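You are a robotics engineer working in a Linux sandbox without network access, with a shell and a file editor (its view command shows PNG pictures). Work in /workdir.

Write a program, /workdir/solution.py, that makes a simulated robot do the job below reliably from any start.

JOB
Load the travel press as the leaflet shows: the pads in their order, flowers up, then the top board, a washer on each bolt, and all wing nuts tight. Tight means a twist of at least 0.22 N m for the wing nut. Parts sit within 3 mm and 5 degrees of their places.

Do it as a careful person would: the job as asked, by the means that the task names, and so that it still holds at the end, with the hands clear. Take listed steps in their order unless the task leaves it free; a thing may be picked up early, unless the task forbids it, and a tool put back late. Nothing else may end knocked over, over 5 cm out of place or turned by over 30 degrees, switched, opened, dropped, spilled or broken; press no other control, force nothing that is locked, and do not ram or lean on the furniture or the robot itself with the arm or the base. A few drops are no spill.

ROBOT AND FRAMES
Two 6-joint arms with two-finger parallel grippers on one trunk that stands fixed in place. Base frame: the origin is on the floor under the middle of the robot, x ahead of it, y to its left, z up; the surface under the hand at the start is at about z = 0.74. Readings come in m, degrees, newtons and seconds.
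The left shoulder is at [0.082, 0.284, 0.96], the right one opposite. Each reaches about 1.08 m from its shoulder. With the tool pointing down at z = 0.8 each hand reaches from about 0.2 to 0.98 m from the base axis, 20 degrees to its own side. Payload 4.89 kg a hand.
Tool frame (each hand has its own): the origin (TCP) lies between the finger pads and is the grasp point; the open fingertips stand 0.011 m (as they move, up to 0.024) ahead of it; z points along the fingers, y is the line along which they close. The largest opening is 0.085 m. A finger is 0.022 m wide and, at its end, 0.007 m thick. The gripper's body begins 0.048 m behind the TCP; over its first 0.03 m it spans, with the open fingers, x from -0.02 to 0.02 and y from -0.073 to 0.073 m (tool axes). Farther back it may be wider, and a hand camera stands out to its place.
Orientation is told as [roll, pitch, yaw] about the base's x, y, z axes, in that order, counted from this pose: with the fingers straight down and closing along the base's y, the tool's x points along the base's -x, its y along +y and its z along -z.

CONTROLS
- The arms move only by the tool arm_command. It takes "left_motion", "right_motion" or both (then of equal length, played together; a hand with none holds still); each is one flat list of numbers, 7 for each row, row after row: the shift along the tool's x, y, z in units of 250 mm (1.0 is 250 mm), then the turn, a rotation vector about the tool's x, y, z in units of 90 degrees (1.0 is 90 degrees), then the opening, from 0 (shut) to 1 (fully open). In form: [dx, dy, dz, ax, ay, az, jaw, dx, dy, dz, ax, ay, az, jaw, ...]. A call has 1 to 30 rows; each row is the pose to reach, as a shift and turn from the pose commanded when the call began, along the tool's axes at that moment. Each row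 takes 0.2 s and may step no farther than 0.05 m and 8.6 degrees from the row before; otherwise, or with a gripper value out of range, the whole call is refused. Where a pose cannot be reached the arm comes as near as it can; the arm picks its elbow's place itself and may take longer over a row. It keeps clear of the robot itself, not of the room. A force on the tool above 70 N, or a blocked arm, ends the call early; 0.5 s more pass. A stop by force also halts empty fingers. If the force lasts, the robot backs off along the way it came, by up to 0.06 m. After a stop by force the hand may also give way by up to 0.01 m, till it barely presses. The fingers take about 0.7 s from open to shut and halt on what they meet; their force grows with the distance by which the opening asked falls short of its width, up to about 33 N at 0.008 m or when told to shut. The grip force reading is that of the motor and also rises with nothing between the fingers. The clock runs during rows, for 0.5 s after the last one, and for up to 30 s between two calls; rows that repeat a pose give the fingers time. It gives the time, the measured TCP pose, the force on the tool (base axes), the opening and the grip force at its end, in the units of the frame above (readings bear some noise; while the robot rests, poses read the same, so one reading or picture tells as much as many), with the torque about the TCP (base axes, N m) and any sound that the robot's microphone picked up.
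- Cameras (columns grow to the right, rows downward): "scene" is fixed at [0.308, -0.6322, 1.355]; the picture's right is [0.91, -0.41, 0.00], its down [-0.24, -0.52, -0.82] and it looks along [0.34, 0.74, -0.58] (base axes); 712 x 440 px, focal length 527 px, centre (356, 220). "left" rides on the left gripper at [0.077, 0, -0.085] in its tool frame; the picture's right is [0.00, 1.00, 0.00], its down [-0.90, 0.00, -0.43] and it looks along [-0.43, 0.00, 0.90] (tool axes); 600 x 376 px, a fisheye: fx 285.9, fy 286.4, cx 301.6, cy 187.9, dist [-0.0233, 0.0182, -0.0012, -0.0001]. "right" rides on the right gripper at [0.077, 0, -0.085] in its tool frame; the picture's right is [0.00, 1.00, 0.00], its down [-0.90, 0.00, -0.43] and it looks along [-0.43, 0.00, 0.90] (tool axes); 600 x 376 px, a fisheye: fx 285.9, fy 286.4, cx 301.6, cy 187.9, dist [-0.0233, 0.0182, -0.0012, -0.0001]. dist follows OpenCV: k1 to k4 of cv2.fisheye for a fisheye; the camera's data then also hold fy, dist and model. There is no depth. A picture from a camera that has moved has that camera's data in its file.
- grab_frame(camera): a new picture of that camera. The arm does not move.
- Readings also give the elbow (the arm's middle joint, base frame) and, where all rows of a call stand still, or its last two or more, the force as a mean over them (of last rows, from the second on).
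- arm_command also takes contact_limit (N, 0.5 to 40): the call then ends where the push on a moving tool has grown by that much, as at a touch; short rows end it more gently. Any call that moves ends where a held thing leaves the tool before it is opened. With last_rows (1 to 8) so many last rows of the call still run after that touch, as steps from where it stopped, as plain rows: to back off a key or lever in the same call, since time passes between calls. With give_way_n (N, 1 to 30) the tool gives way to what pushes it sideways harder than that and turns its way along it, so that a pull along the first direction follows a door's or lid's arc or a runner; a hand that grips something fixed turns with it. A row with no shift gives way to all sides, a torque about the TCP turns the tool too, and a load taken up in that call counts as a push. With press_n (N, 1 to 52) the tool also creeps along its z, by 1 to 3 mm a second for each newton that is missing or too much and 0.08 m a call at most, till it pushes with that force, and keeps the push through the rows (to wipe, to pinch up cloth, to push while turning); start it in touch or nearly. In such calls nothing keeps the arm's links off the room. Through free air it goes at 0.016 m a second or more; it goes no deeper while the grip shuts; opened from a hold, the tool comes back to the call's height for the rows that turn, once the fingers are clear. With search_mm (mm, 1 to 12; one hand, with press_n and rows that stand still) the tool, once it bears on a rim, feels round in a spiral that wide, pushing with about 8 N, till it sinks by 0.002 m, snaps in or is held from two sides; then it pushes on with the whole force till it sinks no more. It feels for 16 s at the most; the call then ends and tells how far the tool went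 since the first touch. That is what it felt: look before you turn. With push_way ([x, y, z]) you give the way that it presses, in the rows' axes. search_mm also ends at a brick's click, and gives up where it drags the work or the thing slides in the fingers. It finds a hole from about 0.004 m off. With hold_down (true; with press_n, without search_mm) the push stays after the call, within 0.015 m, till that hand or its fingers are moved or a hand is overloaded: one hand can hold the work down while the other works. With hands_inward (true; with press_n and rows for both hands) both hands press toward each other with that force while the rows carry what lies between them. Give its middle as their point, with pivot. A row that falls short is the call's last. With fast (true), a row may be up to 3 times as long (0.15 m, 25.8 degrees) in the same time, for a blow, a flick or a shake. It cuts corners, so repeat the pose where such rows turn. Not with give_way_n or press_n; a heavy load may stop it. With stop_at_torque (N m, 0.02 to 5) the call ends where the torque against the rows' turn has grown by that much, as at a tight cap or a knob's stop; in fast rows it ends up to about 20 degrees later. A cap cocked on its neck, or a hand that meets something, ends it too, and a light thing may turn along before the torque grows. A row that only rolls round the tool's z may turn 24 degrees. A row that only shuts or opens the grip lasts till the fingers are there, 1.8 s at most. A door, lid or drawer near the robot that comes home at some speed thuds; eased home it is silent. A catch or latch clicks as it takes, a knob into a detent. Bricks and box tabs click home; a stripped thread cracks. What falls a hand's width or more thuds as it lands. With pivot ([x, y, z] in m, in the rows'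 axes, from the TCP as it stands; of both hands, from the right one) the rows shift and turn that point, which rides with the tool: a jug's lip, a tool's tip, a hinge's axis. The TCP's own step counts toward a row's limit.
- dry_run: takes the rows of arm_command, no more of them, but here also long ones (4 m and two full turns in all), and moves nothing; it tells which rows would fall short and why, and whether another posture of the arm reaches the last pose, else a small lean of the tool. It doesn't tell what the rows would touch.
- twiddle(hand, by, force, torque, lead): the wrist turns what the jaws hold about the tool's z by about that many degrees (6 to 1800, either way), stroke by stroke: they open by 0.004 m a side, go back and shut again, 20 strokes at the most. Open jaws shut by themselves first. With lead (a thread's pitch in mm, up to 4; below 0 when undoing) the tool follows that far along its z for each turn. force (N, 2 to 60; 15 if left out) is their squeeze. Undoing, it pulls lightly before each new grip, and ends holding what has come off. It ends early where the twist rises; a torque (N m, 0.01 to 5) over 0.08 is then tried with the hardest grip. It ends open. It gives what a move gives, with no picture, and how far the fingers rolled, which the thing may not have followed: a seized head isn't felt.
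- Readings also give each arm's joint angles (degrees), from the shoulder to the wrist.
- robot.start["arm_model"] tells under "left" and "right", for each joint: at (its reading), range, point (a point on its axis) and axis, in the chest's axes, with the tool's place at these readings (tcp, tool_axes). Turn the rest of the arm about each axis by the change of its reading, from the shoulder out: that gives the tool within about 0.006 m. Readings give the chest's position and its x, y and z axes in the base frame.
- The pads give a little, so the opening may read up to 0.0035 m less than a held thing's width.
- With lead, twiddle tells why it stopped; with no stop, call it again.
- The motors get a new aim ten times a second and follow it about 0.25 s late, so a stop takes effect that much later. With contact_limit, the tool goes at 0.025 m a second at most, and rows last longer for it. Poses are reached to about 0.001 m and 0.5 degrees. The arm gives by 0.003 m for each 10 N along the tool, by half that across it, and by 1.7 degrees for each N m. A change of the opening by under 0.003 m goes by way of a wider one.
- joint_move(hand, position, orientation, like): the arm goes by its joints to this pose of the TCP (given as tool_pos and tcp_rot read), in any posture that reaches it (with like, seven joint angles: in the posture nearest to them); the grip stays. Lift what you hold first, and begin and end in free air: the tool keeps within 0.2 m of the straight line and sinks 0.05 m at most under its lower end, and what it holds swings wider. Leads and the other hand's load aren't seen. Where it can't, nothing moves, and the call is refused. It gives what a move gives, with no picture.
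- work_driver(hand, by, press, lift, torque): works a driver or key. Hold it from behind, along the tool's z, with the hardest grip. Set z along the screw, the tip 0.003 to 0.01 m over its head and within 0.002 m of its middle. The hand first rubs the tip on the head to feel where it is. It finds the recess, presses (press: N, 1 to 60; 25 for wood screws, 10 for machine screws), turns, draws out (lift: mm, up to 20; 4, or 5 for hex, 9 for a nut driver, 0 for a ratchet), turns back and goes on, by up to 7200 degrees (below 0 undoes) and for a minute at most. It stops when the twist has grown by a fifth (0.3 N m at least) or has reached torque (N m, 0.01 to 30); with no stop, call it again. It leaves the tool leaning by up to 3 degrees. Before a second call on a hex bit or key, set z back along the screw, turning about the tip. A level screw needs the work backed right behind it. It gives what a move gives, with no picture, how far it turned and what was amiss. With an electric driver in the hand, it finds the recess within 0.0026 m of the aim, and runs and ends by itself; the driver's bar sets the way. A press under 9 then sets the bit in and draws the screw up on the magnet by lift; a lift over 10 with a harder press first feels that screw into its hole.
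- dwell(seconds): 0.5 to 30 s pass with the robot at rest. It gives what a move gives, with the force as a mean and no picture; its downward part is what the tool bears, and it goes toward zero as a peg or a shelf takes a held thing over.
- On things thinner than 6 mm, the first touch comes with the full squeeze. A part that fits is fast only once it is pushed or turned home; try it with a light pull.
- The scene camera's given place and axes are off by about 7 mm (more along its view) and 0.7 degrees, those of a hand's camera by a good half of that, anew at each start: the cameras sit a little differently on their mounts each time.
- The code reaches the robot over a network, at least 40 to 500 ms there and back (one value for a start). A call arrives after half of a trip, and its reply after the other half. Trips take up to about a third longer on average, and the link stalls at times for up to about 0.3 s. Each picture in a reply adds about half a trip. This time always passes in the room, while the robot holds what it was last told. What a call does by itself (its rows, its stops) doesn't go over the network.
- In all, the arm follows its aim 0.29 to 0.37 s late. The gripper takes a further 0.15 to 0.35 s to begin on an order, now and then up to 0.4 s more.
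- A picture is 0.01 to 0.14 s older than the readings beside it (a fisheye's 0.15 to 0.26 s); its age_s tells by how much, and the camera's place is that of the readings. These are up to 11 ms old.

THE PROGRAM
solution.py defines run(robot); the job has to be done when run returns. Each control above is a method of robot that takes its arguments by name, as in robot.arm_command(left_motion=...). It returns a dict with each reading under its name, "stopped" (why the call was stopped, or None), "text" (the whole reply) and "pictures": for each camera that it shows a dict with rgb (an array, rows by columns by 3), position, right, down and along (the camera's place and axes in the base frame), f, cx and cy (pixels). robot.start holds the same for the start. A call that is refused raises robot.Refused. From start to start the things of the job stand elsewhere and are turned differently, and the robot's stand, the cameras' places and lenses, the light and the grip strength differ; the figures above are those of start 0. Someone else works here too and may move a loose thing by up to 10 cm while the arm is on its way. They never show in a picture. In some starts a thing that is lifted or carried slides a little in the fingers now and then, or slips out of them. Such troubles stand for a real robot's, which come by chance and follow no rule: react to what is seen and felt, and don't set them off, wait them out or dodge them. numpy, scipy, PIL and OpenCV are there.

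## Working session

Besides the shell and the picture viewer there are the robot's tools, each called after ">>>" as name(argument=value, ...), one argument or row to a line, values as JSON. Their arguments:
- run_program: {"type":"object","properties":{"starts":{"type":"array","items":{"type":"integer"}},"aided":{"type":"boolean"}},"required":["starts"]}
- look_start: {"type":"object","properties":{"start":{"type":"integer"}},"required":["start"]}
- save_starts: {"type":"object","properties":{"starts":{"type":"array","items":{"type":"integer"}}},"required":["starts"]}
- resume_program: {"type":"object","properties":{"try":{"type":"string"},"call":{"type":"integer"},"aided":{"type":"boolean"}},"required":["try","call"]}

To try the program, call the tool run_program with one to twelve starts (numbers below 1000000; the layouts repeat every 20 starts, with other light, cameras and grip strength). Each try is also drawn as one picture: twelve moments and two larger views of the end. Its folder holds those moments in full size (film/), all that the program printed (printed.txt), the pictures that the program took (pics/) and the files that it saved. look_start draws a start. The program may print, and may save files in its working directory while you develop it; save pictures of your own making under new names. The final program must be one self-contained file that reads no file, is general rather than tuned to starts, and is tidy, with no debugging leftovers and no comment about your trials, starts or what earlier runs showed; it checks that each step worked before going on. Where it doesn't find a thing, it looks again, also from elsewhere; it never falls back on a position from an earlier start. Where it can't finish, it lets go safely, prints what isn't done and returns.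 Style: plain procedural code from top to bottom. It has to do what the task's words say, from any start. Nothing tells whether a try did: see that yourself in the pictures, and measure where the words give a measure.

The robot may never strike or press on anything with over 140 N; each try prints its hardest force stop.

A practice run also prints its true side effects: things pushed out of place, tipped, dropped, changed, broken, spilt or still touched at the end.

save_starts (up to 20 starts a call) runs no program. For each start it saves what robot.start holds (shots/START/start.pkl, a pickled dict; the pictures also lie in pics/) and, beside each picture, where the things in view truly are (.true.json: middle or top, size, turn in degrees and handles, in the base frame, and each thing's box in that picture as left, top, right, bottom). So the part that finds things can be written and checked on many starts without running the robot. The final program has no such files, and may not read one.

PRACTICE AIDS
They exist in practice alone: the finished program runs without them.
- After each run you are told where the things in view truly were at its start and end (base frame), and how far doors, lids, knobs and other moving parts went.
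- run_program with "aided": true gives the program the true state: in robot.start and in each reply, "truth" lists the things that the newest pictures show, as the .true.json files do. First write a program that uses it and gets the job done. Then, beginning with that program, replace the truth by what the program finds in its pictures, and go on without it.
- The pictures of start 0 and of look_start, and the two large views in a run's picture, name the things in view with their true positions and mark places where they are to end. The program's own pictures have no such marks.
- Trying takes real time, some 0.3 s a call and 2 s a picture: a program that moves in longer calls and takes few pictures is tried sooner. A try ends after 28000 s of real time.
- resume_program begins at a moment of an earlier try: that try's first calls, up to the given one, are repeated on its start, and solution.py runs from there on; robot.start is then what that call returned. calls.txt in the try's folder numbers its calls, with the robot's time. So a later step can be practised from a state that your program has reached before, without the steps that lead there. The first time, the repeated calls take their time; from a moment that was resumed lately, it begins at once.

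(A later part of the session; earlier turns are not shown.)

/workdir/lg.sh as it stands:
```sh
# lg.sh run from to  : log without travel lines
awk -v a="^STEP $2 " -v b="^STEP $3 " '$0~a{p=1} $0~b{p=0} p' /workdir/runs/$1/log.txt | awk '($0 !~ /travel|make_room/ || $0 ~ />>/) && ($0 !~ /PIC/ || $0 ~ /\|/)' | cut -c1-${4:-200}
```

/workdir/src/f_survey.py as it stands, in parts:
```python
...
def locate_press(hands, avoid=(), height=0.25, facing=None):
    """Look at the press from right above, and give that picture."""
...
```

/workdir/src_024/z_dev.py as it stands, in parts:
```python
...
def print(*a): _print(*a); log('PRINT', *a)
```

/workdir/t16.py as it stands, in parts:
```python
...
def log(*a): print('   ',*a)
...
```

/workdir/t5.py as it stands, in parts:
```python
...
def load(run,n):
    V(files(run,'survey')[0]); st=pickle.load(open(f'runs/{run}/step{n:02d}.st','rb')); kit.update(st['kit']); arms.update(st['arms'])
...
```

```bash
cd /workdir && sh lg.sh 024_start41 16 18 250 | grep -v take_anew | head -120
```

```text
STEP 16 tighten_nut ((1, 1),) call 626
627 DRY tighten_nut/locate_press/look_near/look/allowed left hand would fall short: row 11, 12, 13, 14, 15, 16 (row 11: the arm would meet the other arm; short by 0.041 m and 5.0 degrees; no clear posture reaches the last pose from here)
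   = see_press True [0.6002, 0.1198, 0.1433] 0.3s
637 1219.9 tighten_nut/brace_press/sink r [499.9,57.3,772.4] [48.0,-0.3,-44.5] [-0.2,-0.2,-0.1] T 0.0 o 0.0 32.3  
638 1221.6 tighten_nut/brace_press r [505.7,57.1,772.1] [48.0,-0.3,-44.5] [0.7,0.1,-0.2] T 0.02 o 0.0 32.2  
nut on 0.5892521142959595 [ 0.0005 -0.0005  0.    ]
644 1233.2 tighten_nut/come_down/sink l [653.2,173.7,823.5] [-0.2,0.0,5.0] [0.0,0.1,0.1] T 0.02 o 32.2 0.0  
645 1234.3 tighten_nut/come_down/centre l [654.1,172.7,822.6] [-0.3,0.0,5.0] [0.0,-0.3,0.0] T 0.01 o 32.2 0.1  
646 1235.4 tighten_nut/come_down/centre l [654.1,174.4,822.6] [-0.3,0.0,5.0] [-0.8,0.0,-0.1] T 0.01 o 32.2 0.0  
647 1236.5 tighten_nut/come_down/centre l [654.6,173.4,821.8] [-0.2,0.0,5.0] [-0.6,-0.2,-0.2] T -0.04 o 32.2 0.0  
648 1238.2 tighten_nut/grasp l [654.6,173.7,821.8] [-0.2,0.0,5.1] [-0.4,1.8,0.4] T 0.03 o 15.6 44.2  
649 1240.7 tighten_nut/turn_nut l [654.1,173.0,821.3] [-0.2,0.0,-80.5] [-3.4,-2.5,0.3] T 0.03 o 15.6 44.8  | wing[654,174,807]100,0
651 1249.5 tighten_nut/turn_nut l [655.2,174.0,820.8] [-0.1,-0.2,-80.6] [-1.7,-1.5,0.0] T 0.06 o 15.6 45.0  | yello[601,123,770]-91,0 pink[601,122,774]-90,0 blue[601,123,778]-90,0 white[601,123,782]-90,0 top[601,120,800]-90,0 washe[547,67,795]-90,0 w
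653 1258.1 tighten_nut/turn_nut l [655.5,174.5,820.9] [0.1,0.0,-80.6] [2.8,1.7,0.1] T 0.02 o 15.6 45.4  | green[601,122,766]-91,0 pink[601,121,774]-91,0 top[601,119,800]-91,0 washe[546,67,795]-91,0 washe[548,175,795]-90,0 washe[654,66,795]-91,0 washe
655 1265.7 tighten_nut/turn_nut l [654.8,173.7,821.5] [0.0,-0.3,14.1] [-0.4,0.0,-0.5] T 0.01 o 14.5 44.9 >> stopped in row 9 (left hand): the torque grew by the amount asked; the commanded pose is now the measured one | top[600,120,800]-91,0 washe[54
656 1266.8 tighten_nut/feels_tight/turn_nut l [655.0,173.8,821.5] [0.0,-0.3,13.3] [-0.8,1.3,2.8] T 0.05 o 14.5 45.0  | washe[545,67,796]-89,1 washe[547,175,795]-86,1 washe[653,66,795]-92,1 wing[654,66,808]177,0
657 1268.1 tighten_nut/turn_nut l [655.5,173.3,821.2] [0.1,-0.3,1.3] [-4.1,1.6,4.3] T -0.17 o 14.5 45.0 >> stopped in row 3 (left hand): the torque grew by the amount asked; the commanded pose is now the measured one | green[600,123,766]-91,0 yello[6
658 1269.2 tighten_nut/feels_tight/turn_nut l [655.3,173.0,821.2] [0.2,-0.3,0.2] [2.5,2.3,-0.3] T 0.06 o 14.5 44.3  | green[600,122,766]-92,0 white[600,122,782]-91,0 washe[545,68,796]-86,0 washe[548,176,795]-86,1 washe[652,66,795]-96,1 wing[652,65,80
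659 1270.5 tighten_nut/turn_nut l [655.3,173.1,821.0] [0.1,-0.3,-11.5] [-0.8,0.8,0.2] T -0.09 o 14.5 44.7 >> stopped in row 3 (left hand): the torque grew by the amount asked; the commanded pose is now the measured one | washe[545,67,796]-85,1 washe[
660 1271.6 tighten_nut/feels_tight/turn_nut l [655.4,172.9,821.0] [0.1,-0.3,-12.6] [-2.4,0.7,4.8] T 0.02 o 14.5 45.1  | washe[548,175,796]-85,1 washe[652,66,796]-99,1
661 1272.8 tighten_nut/turn_nut l [655.8,172.8,820.9] [0.2,-0.4,-17.6] [0.7,1.0,-0.5] T -0.06 o 14.5 45.0 >> stopped in row 2 (left hand): the torque grew by the amount asked; the commanded pose is now the measured one | green[600,123,766]-92,0 top[6
662 1274.0 tighten_nut/feels_tight/turn_nut l [656.2,172.7,820.9] [0.2,-0.4,-19.0] [-1.4,-0.2,6.2] T 0.24 o 14.5 44.7  | yello[601,122,770]-92,0 blue[600,122,778]-92,0 white[600,122,782]-92,0 washe[544,69,796]-82,1 washe[549,176,795]-84,1 washe[652,6
663 1275.1 tighten_nut/feels_tight/turn_nut l [655.8,172.5,820.9] [0.2,-0.4,-20.8] [2.5,0.0,-0.3] T 0.18 o 14.5 45.1  | blue[600,121,778]-92,0 top[599,119,800]-92,0 washe[544,68,796]-85,1 washe[548,176,795]-85,0 washe[652,65,795]-96,1 washe[655,173,7
664 1276.2 tighten_nut/feels_tight/turn_nut l [655.9,172.7,820.8] [0.2,-0.4,-22.3] [0.0,-1.0,0.1] T 0.03 o 14.5 44.7  | top[600,120,800]-92,1 washe[544,69,796]-85,1 washe[548,176,796]-84,0 washe[652,65,796]-94,3 washe[656,173,794]-92,1 wing[545,68,80
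665 1277.3 tighten_nut/turn_nut l [656.2,172.9,820.7] [0.2,-0.4,-28.2] [1.1,1.5,0.5] T -0.08 o 14.5 44.9 >> stopped in row 2 (left hand): the torque grew by the amount asked; the commanded pose is now the measured one | top[599,120,800]-92,0 washe[54
666 1278.4 tighten_nut/feels_tight/turn_nut l [656.4,172.8,820.6] [0.1,-0.4,-29.2] [0.6,-1.3,-0.5] T 0.3 o 14.5 45.2  | yello[601,122,770]-93,0 washe[544,69,796]-88,1 washe[549,176,795]-85,0 washe[652,65,795]-93,1 wing[656,173,806]-5,0 wing[548,177,8
667 1279.5 tighten_nut/feels_tight/turn_nut l [656.6,173.0,820.5] [0.3,-0.4,-31.1] [-4.3,2.6,8.4] T 0.22 o 14.5 44.5  | green[601,123,766]-92,0 yello[601,123,770]-93,0 pink[601,121,774]-92,0 washe[544,70,795]-89,0 washe[549,177,795]-84,1 washe[652,66
668 1280.7 tighten_nut/feels_tight/turn_nut l [656.6,173.2,820.4] [0.2,-0.4,-33.1] [-2.4,0.9,2.8] T 0.24 o 14.5 44.9  | white[601,122,782]-92,0 washe[544,70,796]-89,0 washe[549,177,795]-85,0 washe[652,66,796]-88,1 wing[657,173,806]-9,0
669 1281.7 tighten_nut/feels_tight/turn_nut l [656.4,172.3,820.3] [0.4,-0.5,-35.0] [1.6,2.6,0.2] T 0.09 o 14.5 44.7  | green[601,122,766]-92,0 pink[601,120,774]-92,0 white[600,121,782]-92,0 washe[544,69,796]-87,0 washe[550,177,795]-85,1 washe[652,65,
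670 1283.0 tighten_nut/turn_nut l [656.7,172.2,820.3] [0.2,-0.4,-42.3] [0.9,0.9,-0.1] T -0.04 o 14.5 44.4 >> stopped in row 3 (left hand): the torque grew by the amount asked; the commanded pose is now the measured one | white[601,121,782]-92,0 washe
671 1284.1 tighten_nut/feels_tight/turn_nut l [657.3,172.1,820.3] [0.2,-0.5,-43.4] [0.2,0.2,1.3] T 0.13 o 14.5 45.0  | yello[602,122,770]-93,0 washe[544,69,796]-85,0 washe[550,176,795]-84,0 washe[652,65,795]-85,0 washe[657,172,795]-92,0 wing[653,64,8
672 1285.2 tighten_nut/feels_tight/turn_nut l [657.4,172.1,820.3] [0.2,-0.5,-45.0] [0.7,-0.3,0.0] T 0.23 o 14.5 44.9  | top[600,120,800]-93,0 washe[657,172,795]-93,0 wing[652,64,808]175,0 base[601,121,777]-93,0
673 1286.3 tighten_nut/feels_tight/turn_nut l [657.7,171.8,820.3] [0.1,-0.6,-46.4] [0.9,-0.9,0.0] T 0.44 o 15.0 44.5  | green[601,122,766]-93,0 pink[601,120,774]-93,0 washe[543,70,796]-86,0 washe[550,177,795]-85,0 washe[651,64,795]-85,0 wing[544,70,8
674 1287.8 tighten_nut/release l [657.7,171.8,820.3] [0.1,-0.6,-47.0] [-0.6,-0.4,-0.3] T -0.03 o 35.4 0.1  | green[601,123,766]-93,0 washe[544,70,796]-85,0 washe[550,177,796]-85,2 washe[652,64,796]-85,1 washe[657,172,794]-93,0 wing[658,172,806]-10,0
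675 1289.3 tighten_nut l [656.1,171.9,850.6] [0.1,-0.7,-47.0] [1.2,0.9,-0.3] T -0.03 o 35.4 0.0  | washe[545,70,795]-85,0 washe[551,177,795]-85,0 washe[652,64,795]-85,0 wing[658,172,806]3,0 wing[550,178,808]5,0
676 1290.5  l [656.1,171.9,850.5] [0.1,-0.6,-47.0] [0.6,0.1,-0.1] T 0.0 o 35.4 0.1  
STEP 17 tighten_nut ((-1, 1),) call 676
679 1294.1 tighten_nut/see_nut_on_bolt/look_near/look/picture l [606.6,123.4,879.6] [0.1,-0.2,-39.5] [-0.1,-1.3,0.5] T -0.03 o 85.2 0.0  | blue[600,121,778]-93,0 white[601,121,782]-93,0 washe[544,70,796]-86,0 washe[551,177,795]-84,0 wing[545,70,808]-
nut on 0.5873774290084839 [0.005 0.004 0.   ]
682 1299.0 tighten_nut/come_down/centre l [550.2,176.8,845.7] [-0.1,-0.3,5.4] [0.5,-0.3,0.3] T -0.01 o 31.8 0.0  
683 1300.1 tighten_nut/come_down/centre l [550.6,178.4,845.7] [-0.1,-0.3,5.4] [-0.3,-0.5,1.3] T 0.02 o 31.8 0.1  
684 1302.4 tighten_nut/come_down/sink l [551.4,178.6,822.0] [-0.1,-0.3,5.4] [0.5,0.3,-0.4] T 0.0 o 31.8 0.1  
685 1303.5 tighten_nut/come_down/centre l [550.5,177.8,821.0] [-0.1,-0.3,5.4] [0.0,0.1,0.0] T -0.01 o 31.8 0.2  
686 1304.6 tighten_nut/come_down/centre l [551.3,177.0,822.1] [-0.1,-0.3,5.4] [-0.4,0.7,-0.1] T 0.02 o 31.8 0.0  
687 1306.1 tighten_nut/grasp l [551.2,177.3,822.2] [0.0,-0.3,5.4] [0.6,1.5,0.4] T 0.0 o 15.7 44.8  | white[601,121,782]-92,1 top[600,120,800]-93,1 washe[551,177,795]-85,1 washe[657,172,794]-93,1 wing[653,64,808]175,0 wing[545,69,808]-180,0 wing[658,1
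688 1308.7 tighten_nut/turn_nut l [551.7,177.8,821.7] [0.1,-0.2,-81.6] [-0.8,0.3,-0.6] T 0.04 o 15.7 44.7  | green[602,123,766]-94,0 yello[603,123,770]-94,0 pink[602,121,774]-93,0 blue[601,122,778]-93,0 white[602,122,782]-93,0 top[601,121,800]-94,0 w
690 1317.5 tighten_nut/turn_nut l [551.7,177.8,821.3] [-0.1,-0.1,-81.6] [0.7,0.0,0.7] T 0.05 o 15.7 44.3  | green[603,121,766]-93,0 yello[603,121,770]-94,0 pink[602,118,774]-93,0 blue[601,119,778]-93,0 white[602,119,782]-93,0 top[602,119,800]-93,0 wa
692 1327.1 tighten_nut/turn_nut l [551.5,177.3,822.2] [-0.1,0.0,-81.6] [-0.4,0.1,0.0] T 0.06 o 15.7 44.3  | yello[603,122,770]-94,0 pink[601,119,774]-93,0 blue[600,120,778]-93,0 top[601,120,800]-94,0 washe[544,71,795]-89,0 washe[552,178,795]-83,0 was
694 1335.2 tighten_nut/turn_nut l [551.5,177.8,823.6] [0.0,-0.2,40.5] [0.2,0.3,0.2] T -0.15 o 14.6 45.2 >> stopped in row 7 (left hand): the torque grew by the amount asked; the commanded pose is now the measured one | green[602,122,766]-94,0 pink[60
695 1336.3 tighten_nut/feels_tight/turn_nut l [551.5,177.8,823.6] [0.0,-0.2,40.0] [0.0,-0.1,0.5] T 0.17 o 14.6 44.8  
696 1337.4 tighten_nut/feels_tight/turn_nut l [551.5,177.9,823.6] [0.0,-0.2,38.1] [0.2,-0.8,-0.2] T 0.22 o 14.6 45.1  | wing[552,178,806]-119,0
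697 1338.5 tighten_nut/feels_tight/turn_nut l [551.5,177.9,823.6] [0.0,-0.2,36.4] [0.4,-0.9,0.6] T 0.2 o 14.6 44.7  | wing[552,178,806]-120,0
698 1339.6 tighten_nut/feels_tight/turn_nut l [551.5,177.9,823.6] [0.0,-0.2,34.6] [-0.5,0.6,0.2] T 0.21 o 14.6 44.9  | wing[552,178,806]-122,0
699 1340.7 tighten_nut/feels_tight/turn_nut l [551.5,178.0,823.6] [0.0,-0.2,32.8] [-0.3,-0.3,-0.4] T 0.24 o 14.6 44.8  | wing[552,178,806]-124,0
700 1341.8 tighten_nut/feels_tight/turn_nut l [551.5,178.0,823.6] [0.0,-0.2,31.1] [0.1,0.1,0.3] T 0.24 o 14.6 44.6  | wing[552,178,806]-126,0
701 1342.9 tighten_nut/feels_tight/turn_nut l [551.5,178.0,823.6] [0.0,-0.2,29.3] [0.6,0.4,0.7] T 0.19 o 14.6 45.3  | wing[552,178,806]-127,0
702 1344.0 tighten_nut/feels_tight/turn_nut l [551.5,178.1,823.6] [0.0,-0.2,27.6] [0.3,0.3,-0.1] T 0.19 o 14.6 44.7  | wing[552,178,806]-129,0
703 1345.1 tighten_nut/feels_tight/turn_nut l [551.6,178.1,823.6] [0.0,-0.2,25.9] [-0.9,0.1,0.3] T 0.24 o 14.6 44.6  | washe[544,71,795]-88,0 wing[552,178,806]-130,0
704 1346.2 tighten_nut/feels_tight/turn_nut l [551.6,178.1,823.6] [0.0,-0.2,24.2] [0.6,-1.3,0.2] T 0.24 o 14.6 44.7  | wing[552,178,806]-132,0
705 1347.3 tighten_nut/feels_tight/turn_nut l [551.6,178.2,823.6] [0.0,-0.2,22.3] [-0.6,-0.2,0.6] T 0.3 o 14.6 44.8  | washe[544,72,795]-89,0 wing[552,178,806]-134,0
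706 1348.4 tighten_nut/feels_tight/turn_nut l [551.7,178.2,823.6] [0.0,-0.2,20.6] [-0.2,-0.1,0.1] T 0.28 o 14.6 44.9  | wing[552,178,806]-135,0
707 1349.5 tighten_nut/feels_tight/turn_nut l [551.7,178.3,823.6] [0.0,-0.2,18.6] [0.1,-0.7,-0.3] T 0.27 o 14.6 44.6  | yello[603,122,770]-95,0 wing[552,179,806]-137,0
708 1350.6 tighten_nut/feels_tight/turn_nut l [551.7,178.3,823.6] [0.0,-0.2,17.0] [0.8,-0.6,-0.3] T 0.28 o 14.6 44.8  | wing[552,179,806]-139,0
709 1351.7 tighten_nut/feels_tight/turn_nut l [551.8,178.5,823.4] [0.1,-0.2,15.0] [0.9,0.6,-0.7] T 0.32 o 14.6 44.6  | pink[602,119,774]-94,0 washe[553,178,795]-84,0 washe[652,63,795]-87,0 washe[660,171,795]-94,0 wing[660,170,806]69,0 wing[552,179,80
710 1352.8 tighten_nut/feels_tight/turn_nut l [551.9,178.5,823.4] [0.1,-0.2,13.4] [1.8,2.1,0.5] T 0.34 o 14.6 45.3  | washe[660,171,795]-95,0 wing[652,63,808]173,0 wing[553,179,806]-142,0
711 1353.9 tighten_nut/feels_tight/turn_nut l [551.9,178.5,823.4] [0.1,-0.3,11.6] [1.9,2.5,-0.4] T 0.34 o 14.6 45.0  | wing[553,179,806]-144,0
712 1355.0 tighten_nut/feels_tight/turn_nut l [551.8,178.5,823.4] [0.1,-0.3,10.0] [2.8,2.4,0.0] T 0.35 o 14.6 44.3  | wing[553,179,806]-145,0
713 1356.1 tighten_nut/feels_tight/turn_nut l [551.9,178.5,823.4] [0.1,-0.2,8.0] [3.1,3.3,-0.9] T 0.38 o 14.8 44.5  | washe[660,170,795]-95,0 wing[652,62,808]173,0 wing[553,179,806]-147,0
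714 1357.8 tighten_nut/release l [551.2,177.6,823.4] [0.1,-0.3,7.4] [0.1,-0.6,-0.2] T 0.01 o 34.3 0.1  | base[602,120,777]-94,0
715 1359.3 tighten_nut l [551.2,177.9,853.3] [0.1,-0.3,7.4] [0.2,0.1,0.4] T 0.0 o 34.3 0.0  
716 1360.5  l [551.2,177.8,853.2] [0.1,-0.3,7.4] [0.1,1.1,-0.2] T 0.01 o 34.3 0.1  
```

```bash
cd /workdir && cat > ends.py <<'E'
import sys,glob,re,numpy as np
for f in sorted(sum((glob.glob(f'runs/{a}*/log.txt') for a in sys.argv[1:]),[])):
    last={};step=0;snap=None
    def show():
        b=last['base']; return ' '.join(f"{n[0]}{(last[n][0]-b[0])[:2].tolist()}{(last[n][1]-b[1]+45)%90-45}".replace(' ','') for n in ('green','yello','pink','blue','white','top') if n in last)
    for l in open(f):
        if l.startswith('STEP'):
            step=int(l.split()[1])
            if step==16 and 'base' in last: snap=show()
        for n,p,y in re.findall(r'([a-z]+)(\[[-\d,]+\])(-?\d+),\d+',l):
            last[n]=(np.array(eval(p)),int(y))
    if step>=17: print(f.split('/')[1],snap,' => ',show(),last['base'])
E
python ends.py 021 022 023 024; python - <<'E'
import json,glob
d=json.load(open(glob.glob('/workdir/shots/0/pics/*scene.true.json')[0]))
for t in (d if isinstance(d,list) else d['things']): print(t)
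E
```

```text
024_start41 g[0,2]0 y[1,2]-1 p[0,2]-1 b[1,2]0 w[0,2]0 t[-1,0]0  =>  g[0,2]0 y[1,2]1 p[0,-1]1 b[-1,0]1 w[0,0]1 t[-1,0]0 (array([602, 121, 777]), -97)
024_start44 g[0,1]1 y[0,2]0 p[0,1]0 b[0,-2]0 w[0,-2]0 t[1,-1]0  =>  g[0,1]0 y[0,2]0 p[0,1]0 b[-1,-2]0 w[0,-2]0 t[-1,0]-1 (array([601, 171, 777]), -94)
024_start45 g[0,4]1 y[0,4]1 p[0,4]0 b[0,1]-1 w[0,1]0 t[1,3]-1  =>  g[0,2]1 y[0,2]1 p[0,2]1 b[0,-1]0 w[0,0]0 t[0,1]0 (array([503,  22, 777]), -94)
024_start49 g[-1,2]1 y[-1,1]1 p[0,2]1 b[-1,-1]0 w[1,1]-1 t[-1,0]-1  =>  g[0,2]0 y[0,2]0 p[0,1]0 b[-1,-2]0 w[1,0]-1 t[0,1]-1 (array([550, 129, 777]), -101)
024_start53 g[-1,-1]0 y[1,0]0 p[0,0]0 b[0,0]1 w[1,2]1 t[-1,1]1  =>  g[-1,-1]0 y[1,0]0 p[0,0]0 b[0,0]1 w[1,2]1 t[-1,1]1 (array([696,  86, 777]), -45)
024_start56 g[-1,1]1 y[-1,2]0 p[0,0]0 b[-1,-3]0 w[-1,1]1 t[-1,0]1  =>  g[0,2]0 y[0,2]0 p[0,0]0 b[-1,-2]-1 w[0,2]0 t[0,1]1 (array([552, 172, 777]), -97)
024_start57 g[1,2]0 y[0,2]1 p[0,2]0 b[0,-2]0 w[0,-1]0 t[1,0]0  =>  g[1,2]0 y[0,2]0 p[0,1]0 b[-1,-1]0 w[-1,-2]0 t[0,0]0 (array([555, 121, 777]), -99)
{'name': 'green blotting pad', 'centre': [0.727, 0.3, 0.775], 'size': [0.124, 0.124, 0.004], 'yaw': -87.0, 'tilt': 0, 'foot_top_z': [0.773, 0.777], 'box': [325, 152, 391, 187]}
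{'name': 'yellow blotting pad', 'centre': [0.57, 0.455, 0.775], 'size': [0.124, 0.124, 0.004], 'yaw': -94.0, 'tilt': 0, 'foot_top_z': [0.773, 0.777], 'box': [240, 139, 299, 169]}
{'name': 'pink blotting pad', 'centre': [0.727, 0.455, 0.775], 'size': [0.124, 0.124, 0.004], 'yaw': -88.0, 'tilt': 0, 'foot_top_z': [0.773, 0.777], 'box': [302, 127, 361, 155]}
{'name': 'blue blotting pad', 'centre': [0.57, 0.3, 0.775], 'size': [0.124, 0.124, 0.004], 'yaw': -92.0, 'tilt': 0, 'foot_top_z': [0.773, 0.777], 'box': [257, 167, 324, 204]}
{'name': 'white blotting pad', 'centre': [0.727, -0.215, 0.775], 'size': [0.124, 0.124, 0.004], 'yaw': -86.0, 'tilt': 0, 'foot_top_z': [0.773, 0.777], 'box': [451, 289, 552, 364]}
{'name': 'travel press top', 'centre': [0.72, -0.055, 0.765], 'size': [0.14, 0.14, 0.032], 'yaw': -90.0, 'tilt': 0, 'foot_top_z': [0.749, 0.781], 'box': [385, 237, 497, 312]}
{'name': 'washer', 'centre': [0.598, -0.02, 0.758], 'size': [0.024, 0.024, 0.002], 'yaw': -90.0, 'tilt': 0, 'foot_top_z': [0.757, 0.759], 'box': [359, 273, 374, 283]}
{'name': 'washer', 'centre': [0.598, -0.086, 0.758], 'size': [0.024, 0.024, 0.002], 'yaw': -90.0, 'tilt': 0, 'foot_top_z': [0.757, 0.759], 'box': [377, 297, 392, 308]}
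{'name': 'washer', 'centre': [0.598, -0.152, 0.758], 'size': [0.024, 0.024, 0.002], 'yaw': -90.0, 'tilt': 0, 'foot_top_z': [0.757, 0.759], 'box': [396, 324, 412, 337]}
{'name': 'washer', 'centre': [0.598, -0.218, 0.758], 'size': [0.024, 0.024, 0.002], 'yaw': -90.0, 'tilt': 0, 'foot_top_z': [0.757, 0.759], 'box': [418, 355, 435, 369]}
{'name': 'wing nut', 'centre': [0.519, 0.16, 0.759], 'size': [0.039, 0.016, 0.02], 'yaw': 35.0, 'tilt': 0, 'foot_top_z': [0.749, 0.769], 'box': [281, 223, 295, 239]}
{'name': 'wing nut', 'centre': [0.667, -0.298, 0.759], 'size': [0.039, 0.016, 0.02], 'yaw': 136.0, 'tilt': 0, 'foot_top_z': [0.749, 0.77], 'box': [487, 378, 517, 397]}
{'name': 'wing nut', 'centre': [0.483, -0.082, 0.75], 'size': [0.039, 0.016, 0.02], 'yaw': -114.0, 'tilt': 0, 'foot_top_z': [0.74, 0.76], 'box': [312, 314, 322, 336]}
{'name': 'wing nut', 'centre': [0.503, 0.031, 0.759], 'size': [0.039, 0.016, 0.02], 'yaw': -100.0, 'tilt': 0, 'foot_top_z': [0.749, 0.769], 'box': [299, 264, 308, 283]}
{'name': 'travel press work board', 'centre': [0.652, 0.12, 0.756], 'size': [0.84, 0.32, 0.033], 'yaw': -90.0, 'tilt': 0, 'foot_top_z': [0.74, 0.773], 'box': [229, 130, 586, 440]}
{'name': 'travel press base', 'centre': [0.652, 0.12, 0.777], 'size': [0.14, 0.14, 0.056], 'yaw': -90.0, 'tilt': 0, 'foot_top_z': [0.749, 0.805], 'box': [314, 185, 410, 259]}
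```

```bash
cd /workdir && python - <<'E'
import glob,pickle,numpy as np,collections
C=collections.Counter()
for f in glob.glob('runs/024_start[45]*/s*locate_press.pkl')+glob.glob('runs/024_start[45]*/s*see_nut_on*.pkl'):
    T=pickle.load(open(f,'rb'))['truth'] or []
    b=[t for t in T if t['name']=='travel press base']
    if not b: continue
    for t in T:
        if 'pad' in t['name'] and 'centre' in t:
            d=np.round((np.array(t['centre'])-b[0]['centre'])[:2]*1000)
            if np.hypot(*d)<10: C[round(float(np.hypot(*d)),1)]+=1
print(sorted(C.items()))
E
```

```text
[(0.0, 50), (1.0, 226), (1.4, 95), (2.0, 437), (2.2, 57), (2.8, 11), (3.0, 6)]
```

```bash
cd /workdir && for r in runs/02[1-4]_*; do grep -A12 '^aside' $r/log.txt | grep -v 'travel/steer\|DRY' | cut -c1-210 | sed "s|^|${r:5} |" | grep 'aside\|PRINT' ; done | grep -v 'lay_washer' | head -70
```

```text
024_start49 aside right [[0.6393, -0.319, 0.774], [180.0, 0.0, 140.3]] [[0.573, -0.1001, 0.783], [180.0, 0.0, 140.3]]
024_start49 596 1071.6 start_nut/take_nut/stand_nut/put_aside/pick_up/come_down/sink r [638.6,-318.4,775.4] [0.3,0.4,-39.4] [-0.1,-0.9,0.1] T -0.02 o 29.6 0.0  
024_start49 597 1073.4 start_nut/take_nut/stand_nut/put_aside/pick_up/come_down/sink r [638.8,-317.5,772.4] [0.3,0.4,-39.4] [-0.4,-0.6,1.5] T -0.01 o 29.6 0.0 >> TOUCH 
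024_start49 598 1075.0 start_nut/take_nut/stand_nut/put_aside/pick_up/grasp r [638.4,-317.5,773.6] [0.3,0.5,-39.4] [-0.2,0.3,3.4] T -0.01 o 9.3 27.7  | wing[633,-320,748]-39,94
024_start49 599 1076.6 start_nut/take_nut/stand_nut/put_aside/pick_up r [638.5,-318.1,802.4] [0.3,0.4,-39.4] [0.2,-0.4,0.4] T 0.0 o 9.3 27.5  | wing[633,-321,777]-39,94
024_start49 601 1084.8 start_nut/take_nut/stand_nut/put_aside/sink r [573.2,-98.5,783.4] [0.3,0.4,-39.4] [0.6,0.9,0.1] T 0.02 o 9.3 27.4  | wing[568,-101,758]-39,94
024_start49 602 1086.2 start_nut/take_nut/stand_nut/put_aside/release r [573.2,-98.5,783.4] [0.3,0.4,-39.4] [0.3,0.9,0.7] T -0.01 o 25.7 0.1  | wing[569,-102,756]-45,92
024_start49 603 1088.1 start_nut/take_nut/stand_nut/put_aside r [573.6,-99.6,824.0] [0.3,0.4,-39.4] [0.0,-1.0,0.3] T -0.03 o 25.7 0.1  | wing[570,-102,756]-45,90
024_start49 aside right [[0.5671, -0.105, 0.7744], [-180.0, 15.0, -135.6]] [[0.5856, -0.0875, 0.7663], [-180.0, -65.0, -135.0]]
024_start49 619 1111.1 start_nut/take_nut/stand_nut/put_aside/pick_up/come_down/sink r [566.5,-103.7,780.0] [0.3,-15.2,44.4] [-1.1,-0.3,-0.6] T 0.01 o 49.3 0.2  
024_start49 620 1112.2 start_nut/take_nut/stand_nut/put_aside/pick_up/come_down/centre r [566.8,-104.6,779.6] [0.3,-15.2,44.4] [0.0,0.1,0.1] T 0.02 o 49.3 0.1  
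024_start49 621 1114.6 start_nut/take_nut/stand_nut/put_aside/pick_up/come_down/sink r [567.7,-104.4,772.5] [0.2,-15.2,44.4] [0.0,-0.4,1.1] T -0.02 o 49.3 0.2 >> TOUCH 
024_start49 622 1116.0 start_nut/take_nut/stand_nut/put_aside/pick_up/grasp r [567.8,-104.8,774.1] [0.5,-15.1,44.3] [1.5,-2.6,3.1] T 0.02 o 38.2 28.0  | wing[570,-103,757]-45,90
024_start49 623 1117.7 start_nut/take_nut/stand_nut/put_aside/pick_up r [567.1,-104.9,802.3] [0.7,-15.1,44.2] [-0.6,-0.5,0.0] T 0.0 o 38.2 27.6  | wing[569,-103,785]-45,90
024_start49 625 1125.7 start_nut/take_nut/stand_nut/put_aside/sink r [585.3,-85.7,768.7] [0.5,64.8,45.4] [-0.1,1.3,1.4] T 0.03 o 38.2 27.5 >> TOUCH | wing[573,-97,763]-61,10
024_start49 626 1127.2 start_nut/take_nut/stand_nut/put_aside/release r [585.3,-85.8,768.7] [0.5,64.8,45.4] [-0.2,-0.3,0.8] T -0.03 o 53.7 0.0  | wing[574,-96,759]-62,0
024_start49 627 1129.0 start_nut/take_nut/stand_nut/put_aside r [586.1,-85.6,808.9] [0.5,64.8,45.4] [0.5,-0.5,-0.6] T -0.02 o 53.7 0.0  
024_start53 aside right [[1.0068, -0.2061, 0.7675], [180.0, -40.0, -44.9]] [[0.8033, 0.0067, 0.7768], [180.0, -39.0, -45.0]]
024_start53 550 948.7 start_nut/take_nut/stand_nut/put_aside/pick_up/come_down/centre r [1006.2,-206.5,788.7] [-0.1,39.8,135.0] [0.2,0.4,-0.2] T 0.02 o 49.2 0.1  
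024_start53 551 950.9 start_nut/take_nut/stand_nut/put_aside/pick_up/come_down/sink r [1006.4,-205.8,766.6] [-0.1,39.8,135.0] [0.8,0.0,0.1] T 0.0 o 49.2 0.1  
024_start53 552 951.9 start_nut/take_nut/stand_nut/put_aside/pick_up/come_down/centre r [1007.2,-206.1,767.5] [-0.1,39.8,135.0] [0.0,-0.3,0.7] T -0.03 o 49.2 0.0  
024_start53 553 953.9 start_nut/take_nut/stand_nut/put_aside/pick_up/grasp r [1007.1,-205.9,767.8] [-0.1,39.8,135.0] [0.3,-0.6,0.9] T 0.03 o 38.6 28.8  | wing[1013,-211,750]45,0
024_start53 554 955.5 start_nut/take_nut/stand_nut/put_aside/pick_up r [1007.1,-207.6,797.4] [-0.1,39.8,135.0] [-0.1,-0.3,0.2] T -0.01 o 38.6 28.7  | wing[1012,-213,780]45,0
024_start53 556 964.2 start_nut/take_nut/stand_nut/put_aside/sink r [803.5,7.7,777.0] [-0.2,38.9,135.0] [-0.2,0.9,0.5] T -0.01 o 38.6 28.9 >> TOUCH | wing[809,3,759]45,1
024_start53 557 965.6 start_nut/take_nut/stand_nut/put_aside/release r [803.5,7.7,777.0] [-0.2,38.8,135.0] [-0.1,1.0,-1.1] T -0.02 o 54.7 0.1  | wing[809,3,759]45,0
024_start53 558 967.4 start_nut/take_nut/stand_nut/put_aside r [802.7,8.4,816.6] [-0.2,38.8,135.0] [-0.8,0.1,0.9] T 0.0 o 54.7 0.0  
024_start53 aside right [[0.7326, -0.2155, 0.7658], [-180.0, 25.0, -159.9]] [[0.8083, -0.0168, 0.7673], [180.0, -65.0, 90.0]]
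024_start53 707 1256.2 start_nut/take_nut/stand_nut/put_aside/pick_up/come_down/centre r [732.9,-215.3,789.9] [0.3,-24.9,19.9] [0.7,-1.0,0.1] T 0.01 o 49.3 0.1  
024_start53 708 1258.1 start_nut/take_nut/stand_nut/put_aside/pick_up/come_down/sink r [732.3,-216.6,769.1] [0.3,-24.9,19.9] [-0.7,0.5,-0.4] T 0.02 o 49.3 0.0  
024_start53 709 1259.1 start_nut/take_nut/stand_nut/put_aside/pick_up/come_down/centre r [732.9,-215.2,769.3] [0.3,-24.9,19.9] [-0.2,-0.6,0.2] T -0.02 o 49.3 0.1  
024_start53 710 1261.2 start_nut/take_nut/stand_nut/put_aside/pick_up/come_down/sink r [733.1,-215.6,765.1] [0.3,-24.9,19.9] [0.7,0.2,0.5] T 0.01 o 49.3 0.2 >> TOUCH 
024_start53 711 1263.4 start_nut/take_nut/stand_nut/put_aside/pick_up/grasp r [732.6,-215.5,765.7] [0.2,-24.9,20.0] [-0.5,0.5,2.5] T 0.05 o 38.3 28.4  
024_start53 712 1264.6 start_nut/take_nut/stand_nut/put_aside/pick_up r [733.3,-216.6,772.6] [0.3,-24.7,20.0] [0.0,-0.5,-0.9] T 0.01 o 0.2 18.7 >> stopped in row 3 (right hand): the held thing left the tool; the commanded 
024_start53 PRINT start_nut (-1, -1) - the part slipped out of the fingers
024_start56 aside right [[0.6774, 0.1092, 0.776], [180.0, 0.0, -165.0]] [[0.5729, 0.0303, 0.776], [180.0, 0.0, -165.0]]
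024_start56 522 947.4 start_nut/take_nut/stand_nut/put_aside/pick_up/come_down/centre r [677.8,108.7,799.5] [0.2,-0.2,15.0] [0.3,-0.5,-0.3] T 0.01 o 30.0 0.1  
024_start56 523 949.8 start_nut/take_nut/stand_nut/put_aside/pick_up/come_down/sink r [677.3,109.9,775.5] [0.2,-0.2,15.0] [-0.7,-0.3,-0.6] T 0.02 o 30.0 0.1  
024_start56 524 951.2 start_nut/take_nut/stand_nut/put_aside/pick_up/grasp r [677.3,109.9,775.4] [0.2,-0.2,15.0] [0.2,-0.1,-0.4] T 0.02 o 15.4 42.9  | wing[677,110,759]15,0
024_start56 525 953.0 start_nut/take_nut/stand_nut/put_aside/pick_up r [677.8,109.1,805.3] [0.2,-0.2,15.0] [-0.6,-0.4,-0.5] T 0.03 o 15.4 42.5  | wing[677,109,789]15,0
024_start56 527 960.1 start_nut/take_nut/stand_nut/put_aside/sink r [574.0,30.7,775.5] [0.0,0.0,15.0] [-0.2,0.3,0.9] T 0.0 o 15.4 42.6 >> TOUCH | wing[573,31,759]15,0
024_start56 528 961.6 start_nut/take_nut/stand_nut/put_aside/release r [574.0,30.7,775.4] [0.0,0.0,15.0] [0.1,-0.1,-0.6] T -0.01 o 31.0 0.0  
024_start56 529 963.6 start_nut/take_nut/stand_nut/put_aside r [574.6,30.9,815.4] [0.0,0.0,15.0] [0.3,0.1,-0.2] T -0.01 o 31.0 0.0  
024_start57 aside right [[0.3585, -0.1838, 0.767], [180.0, 0.0, -78.7]] [[0.5732, -0.0194, 0.776], [180.0, 0.0, -78.7]]
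024_start57 568 1137.5 start_nut/take_nut/stand_nut/put_aside/pick_up/come_down/centre r [359.0,-183.5,790.6] [0.1,0.2,101.4] [0.3,-0.5,-0.5] T 0.01 o 30.1 0.1  
024_start57 569 1140.0 start_nut/take_nut/stand_nut/put_aside/pick_up/come_down/sink r [358.4,-183.1,766.8] [0.1,0.2,101.3] [0.3,-0.1,0.3] T 0.0 o 30.1 0.0  
024_start57 570 1141.6 start_nut/take_nut/stand_nut/put_aside/pick_up/grasp r [358.3,-183.1,766.9] [0.1,0.2,101.3] [-0.1,0.8,-0.7] T -0.01 o 15.7 26.3  
024_start57 571 1143.4 start_nut/take_nut/stand_nut/put_aside/pick_up r [358.7,-182.6,796.6] [0.1,0.2,101.3] [0.2,-0.3,-0.3] T 0.0 o 15.7 25.6  | wing[359,-183,780]102,0
024_start57 573 1152.5 start_nut/take_nut/stand_nut/put_aside/sink r [574.2,-20.0,776.0] [0.0,0.1,101.3] [-0.8,-0.4,0.6] T 0.01 o 15.7 26.0 >> TOUCH | wing[574,-21,759]102,0
024_start57 574 1154.1 start_nut/take_nut/stand_nut/put_aside/release r [574.2,-20.0,776.0] [0.0,0.1,101.3] [0.0,0.2,-0.5] T 0.01 o 31.5 0.0  
024_start57 575 1156.1 start_nut/take_nut/stand_nut/put_aside r [573.9,-20.3,817.1] [-0.1,0.1,101.3] [-0.6,0.5,-0.1] T -0.02 o 31.5 0.1  
```

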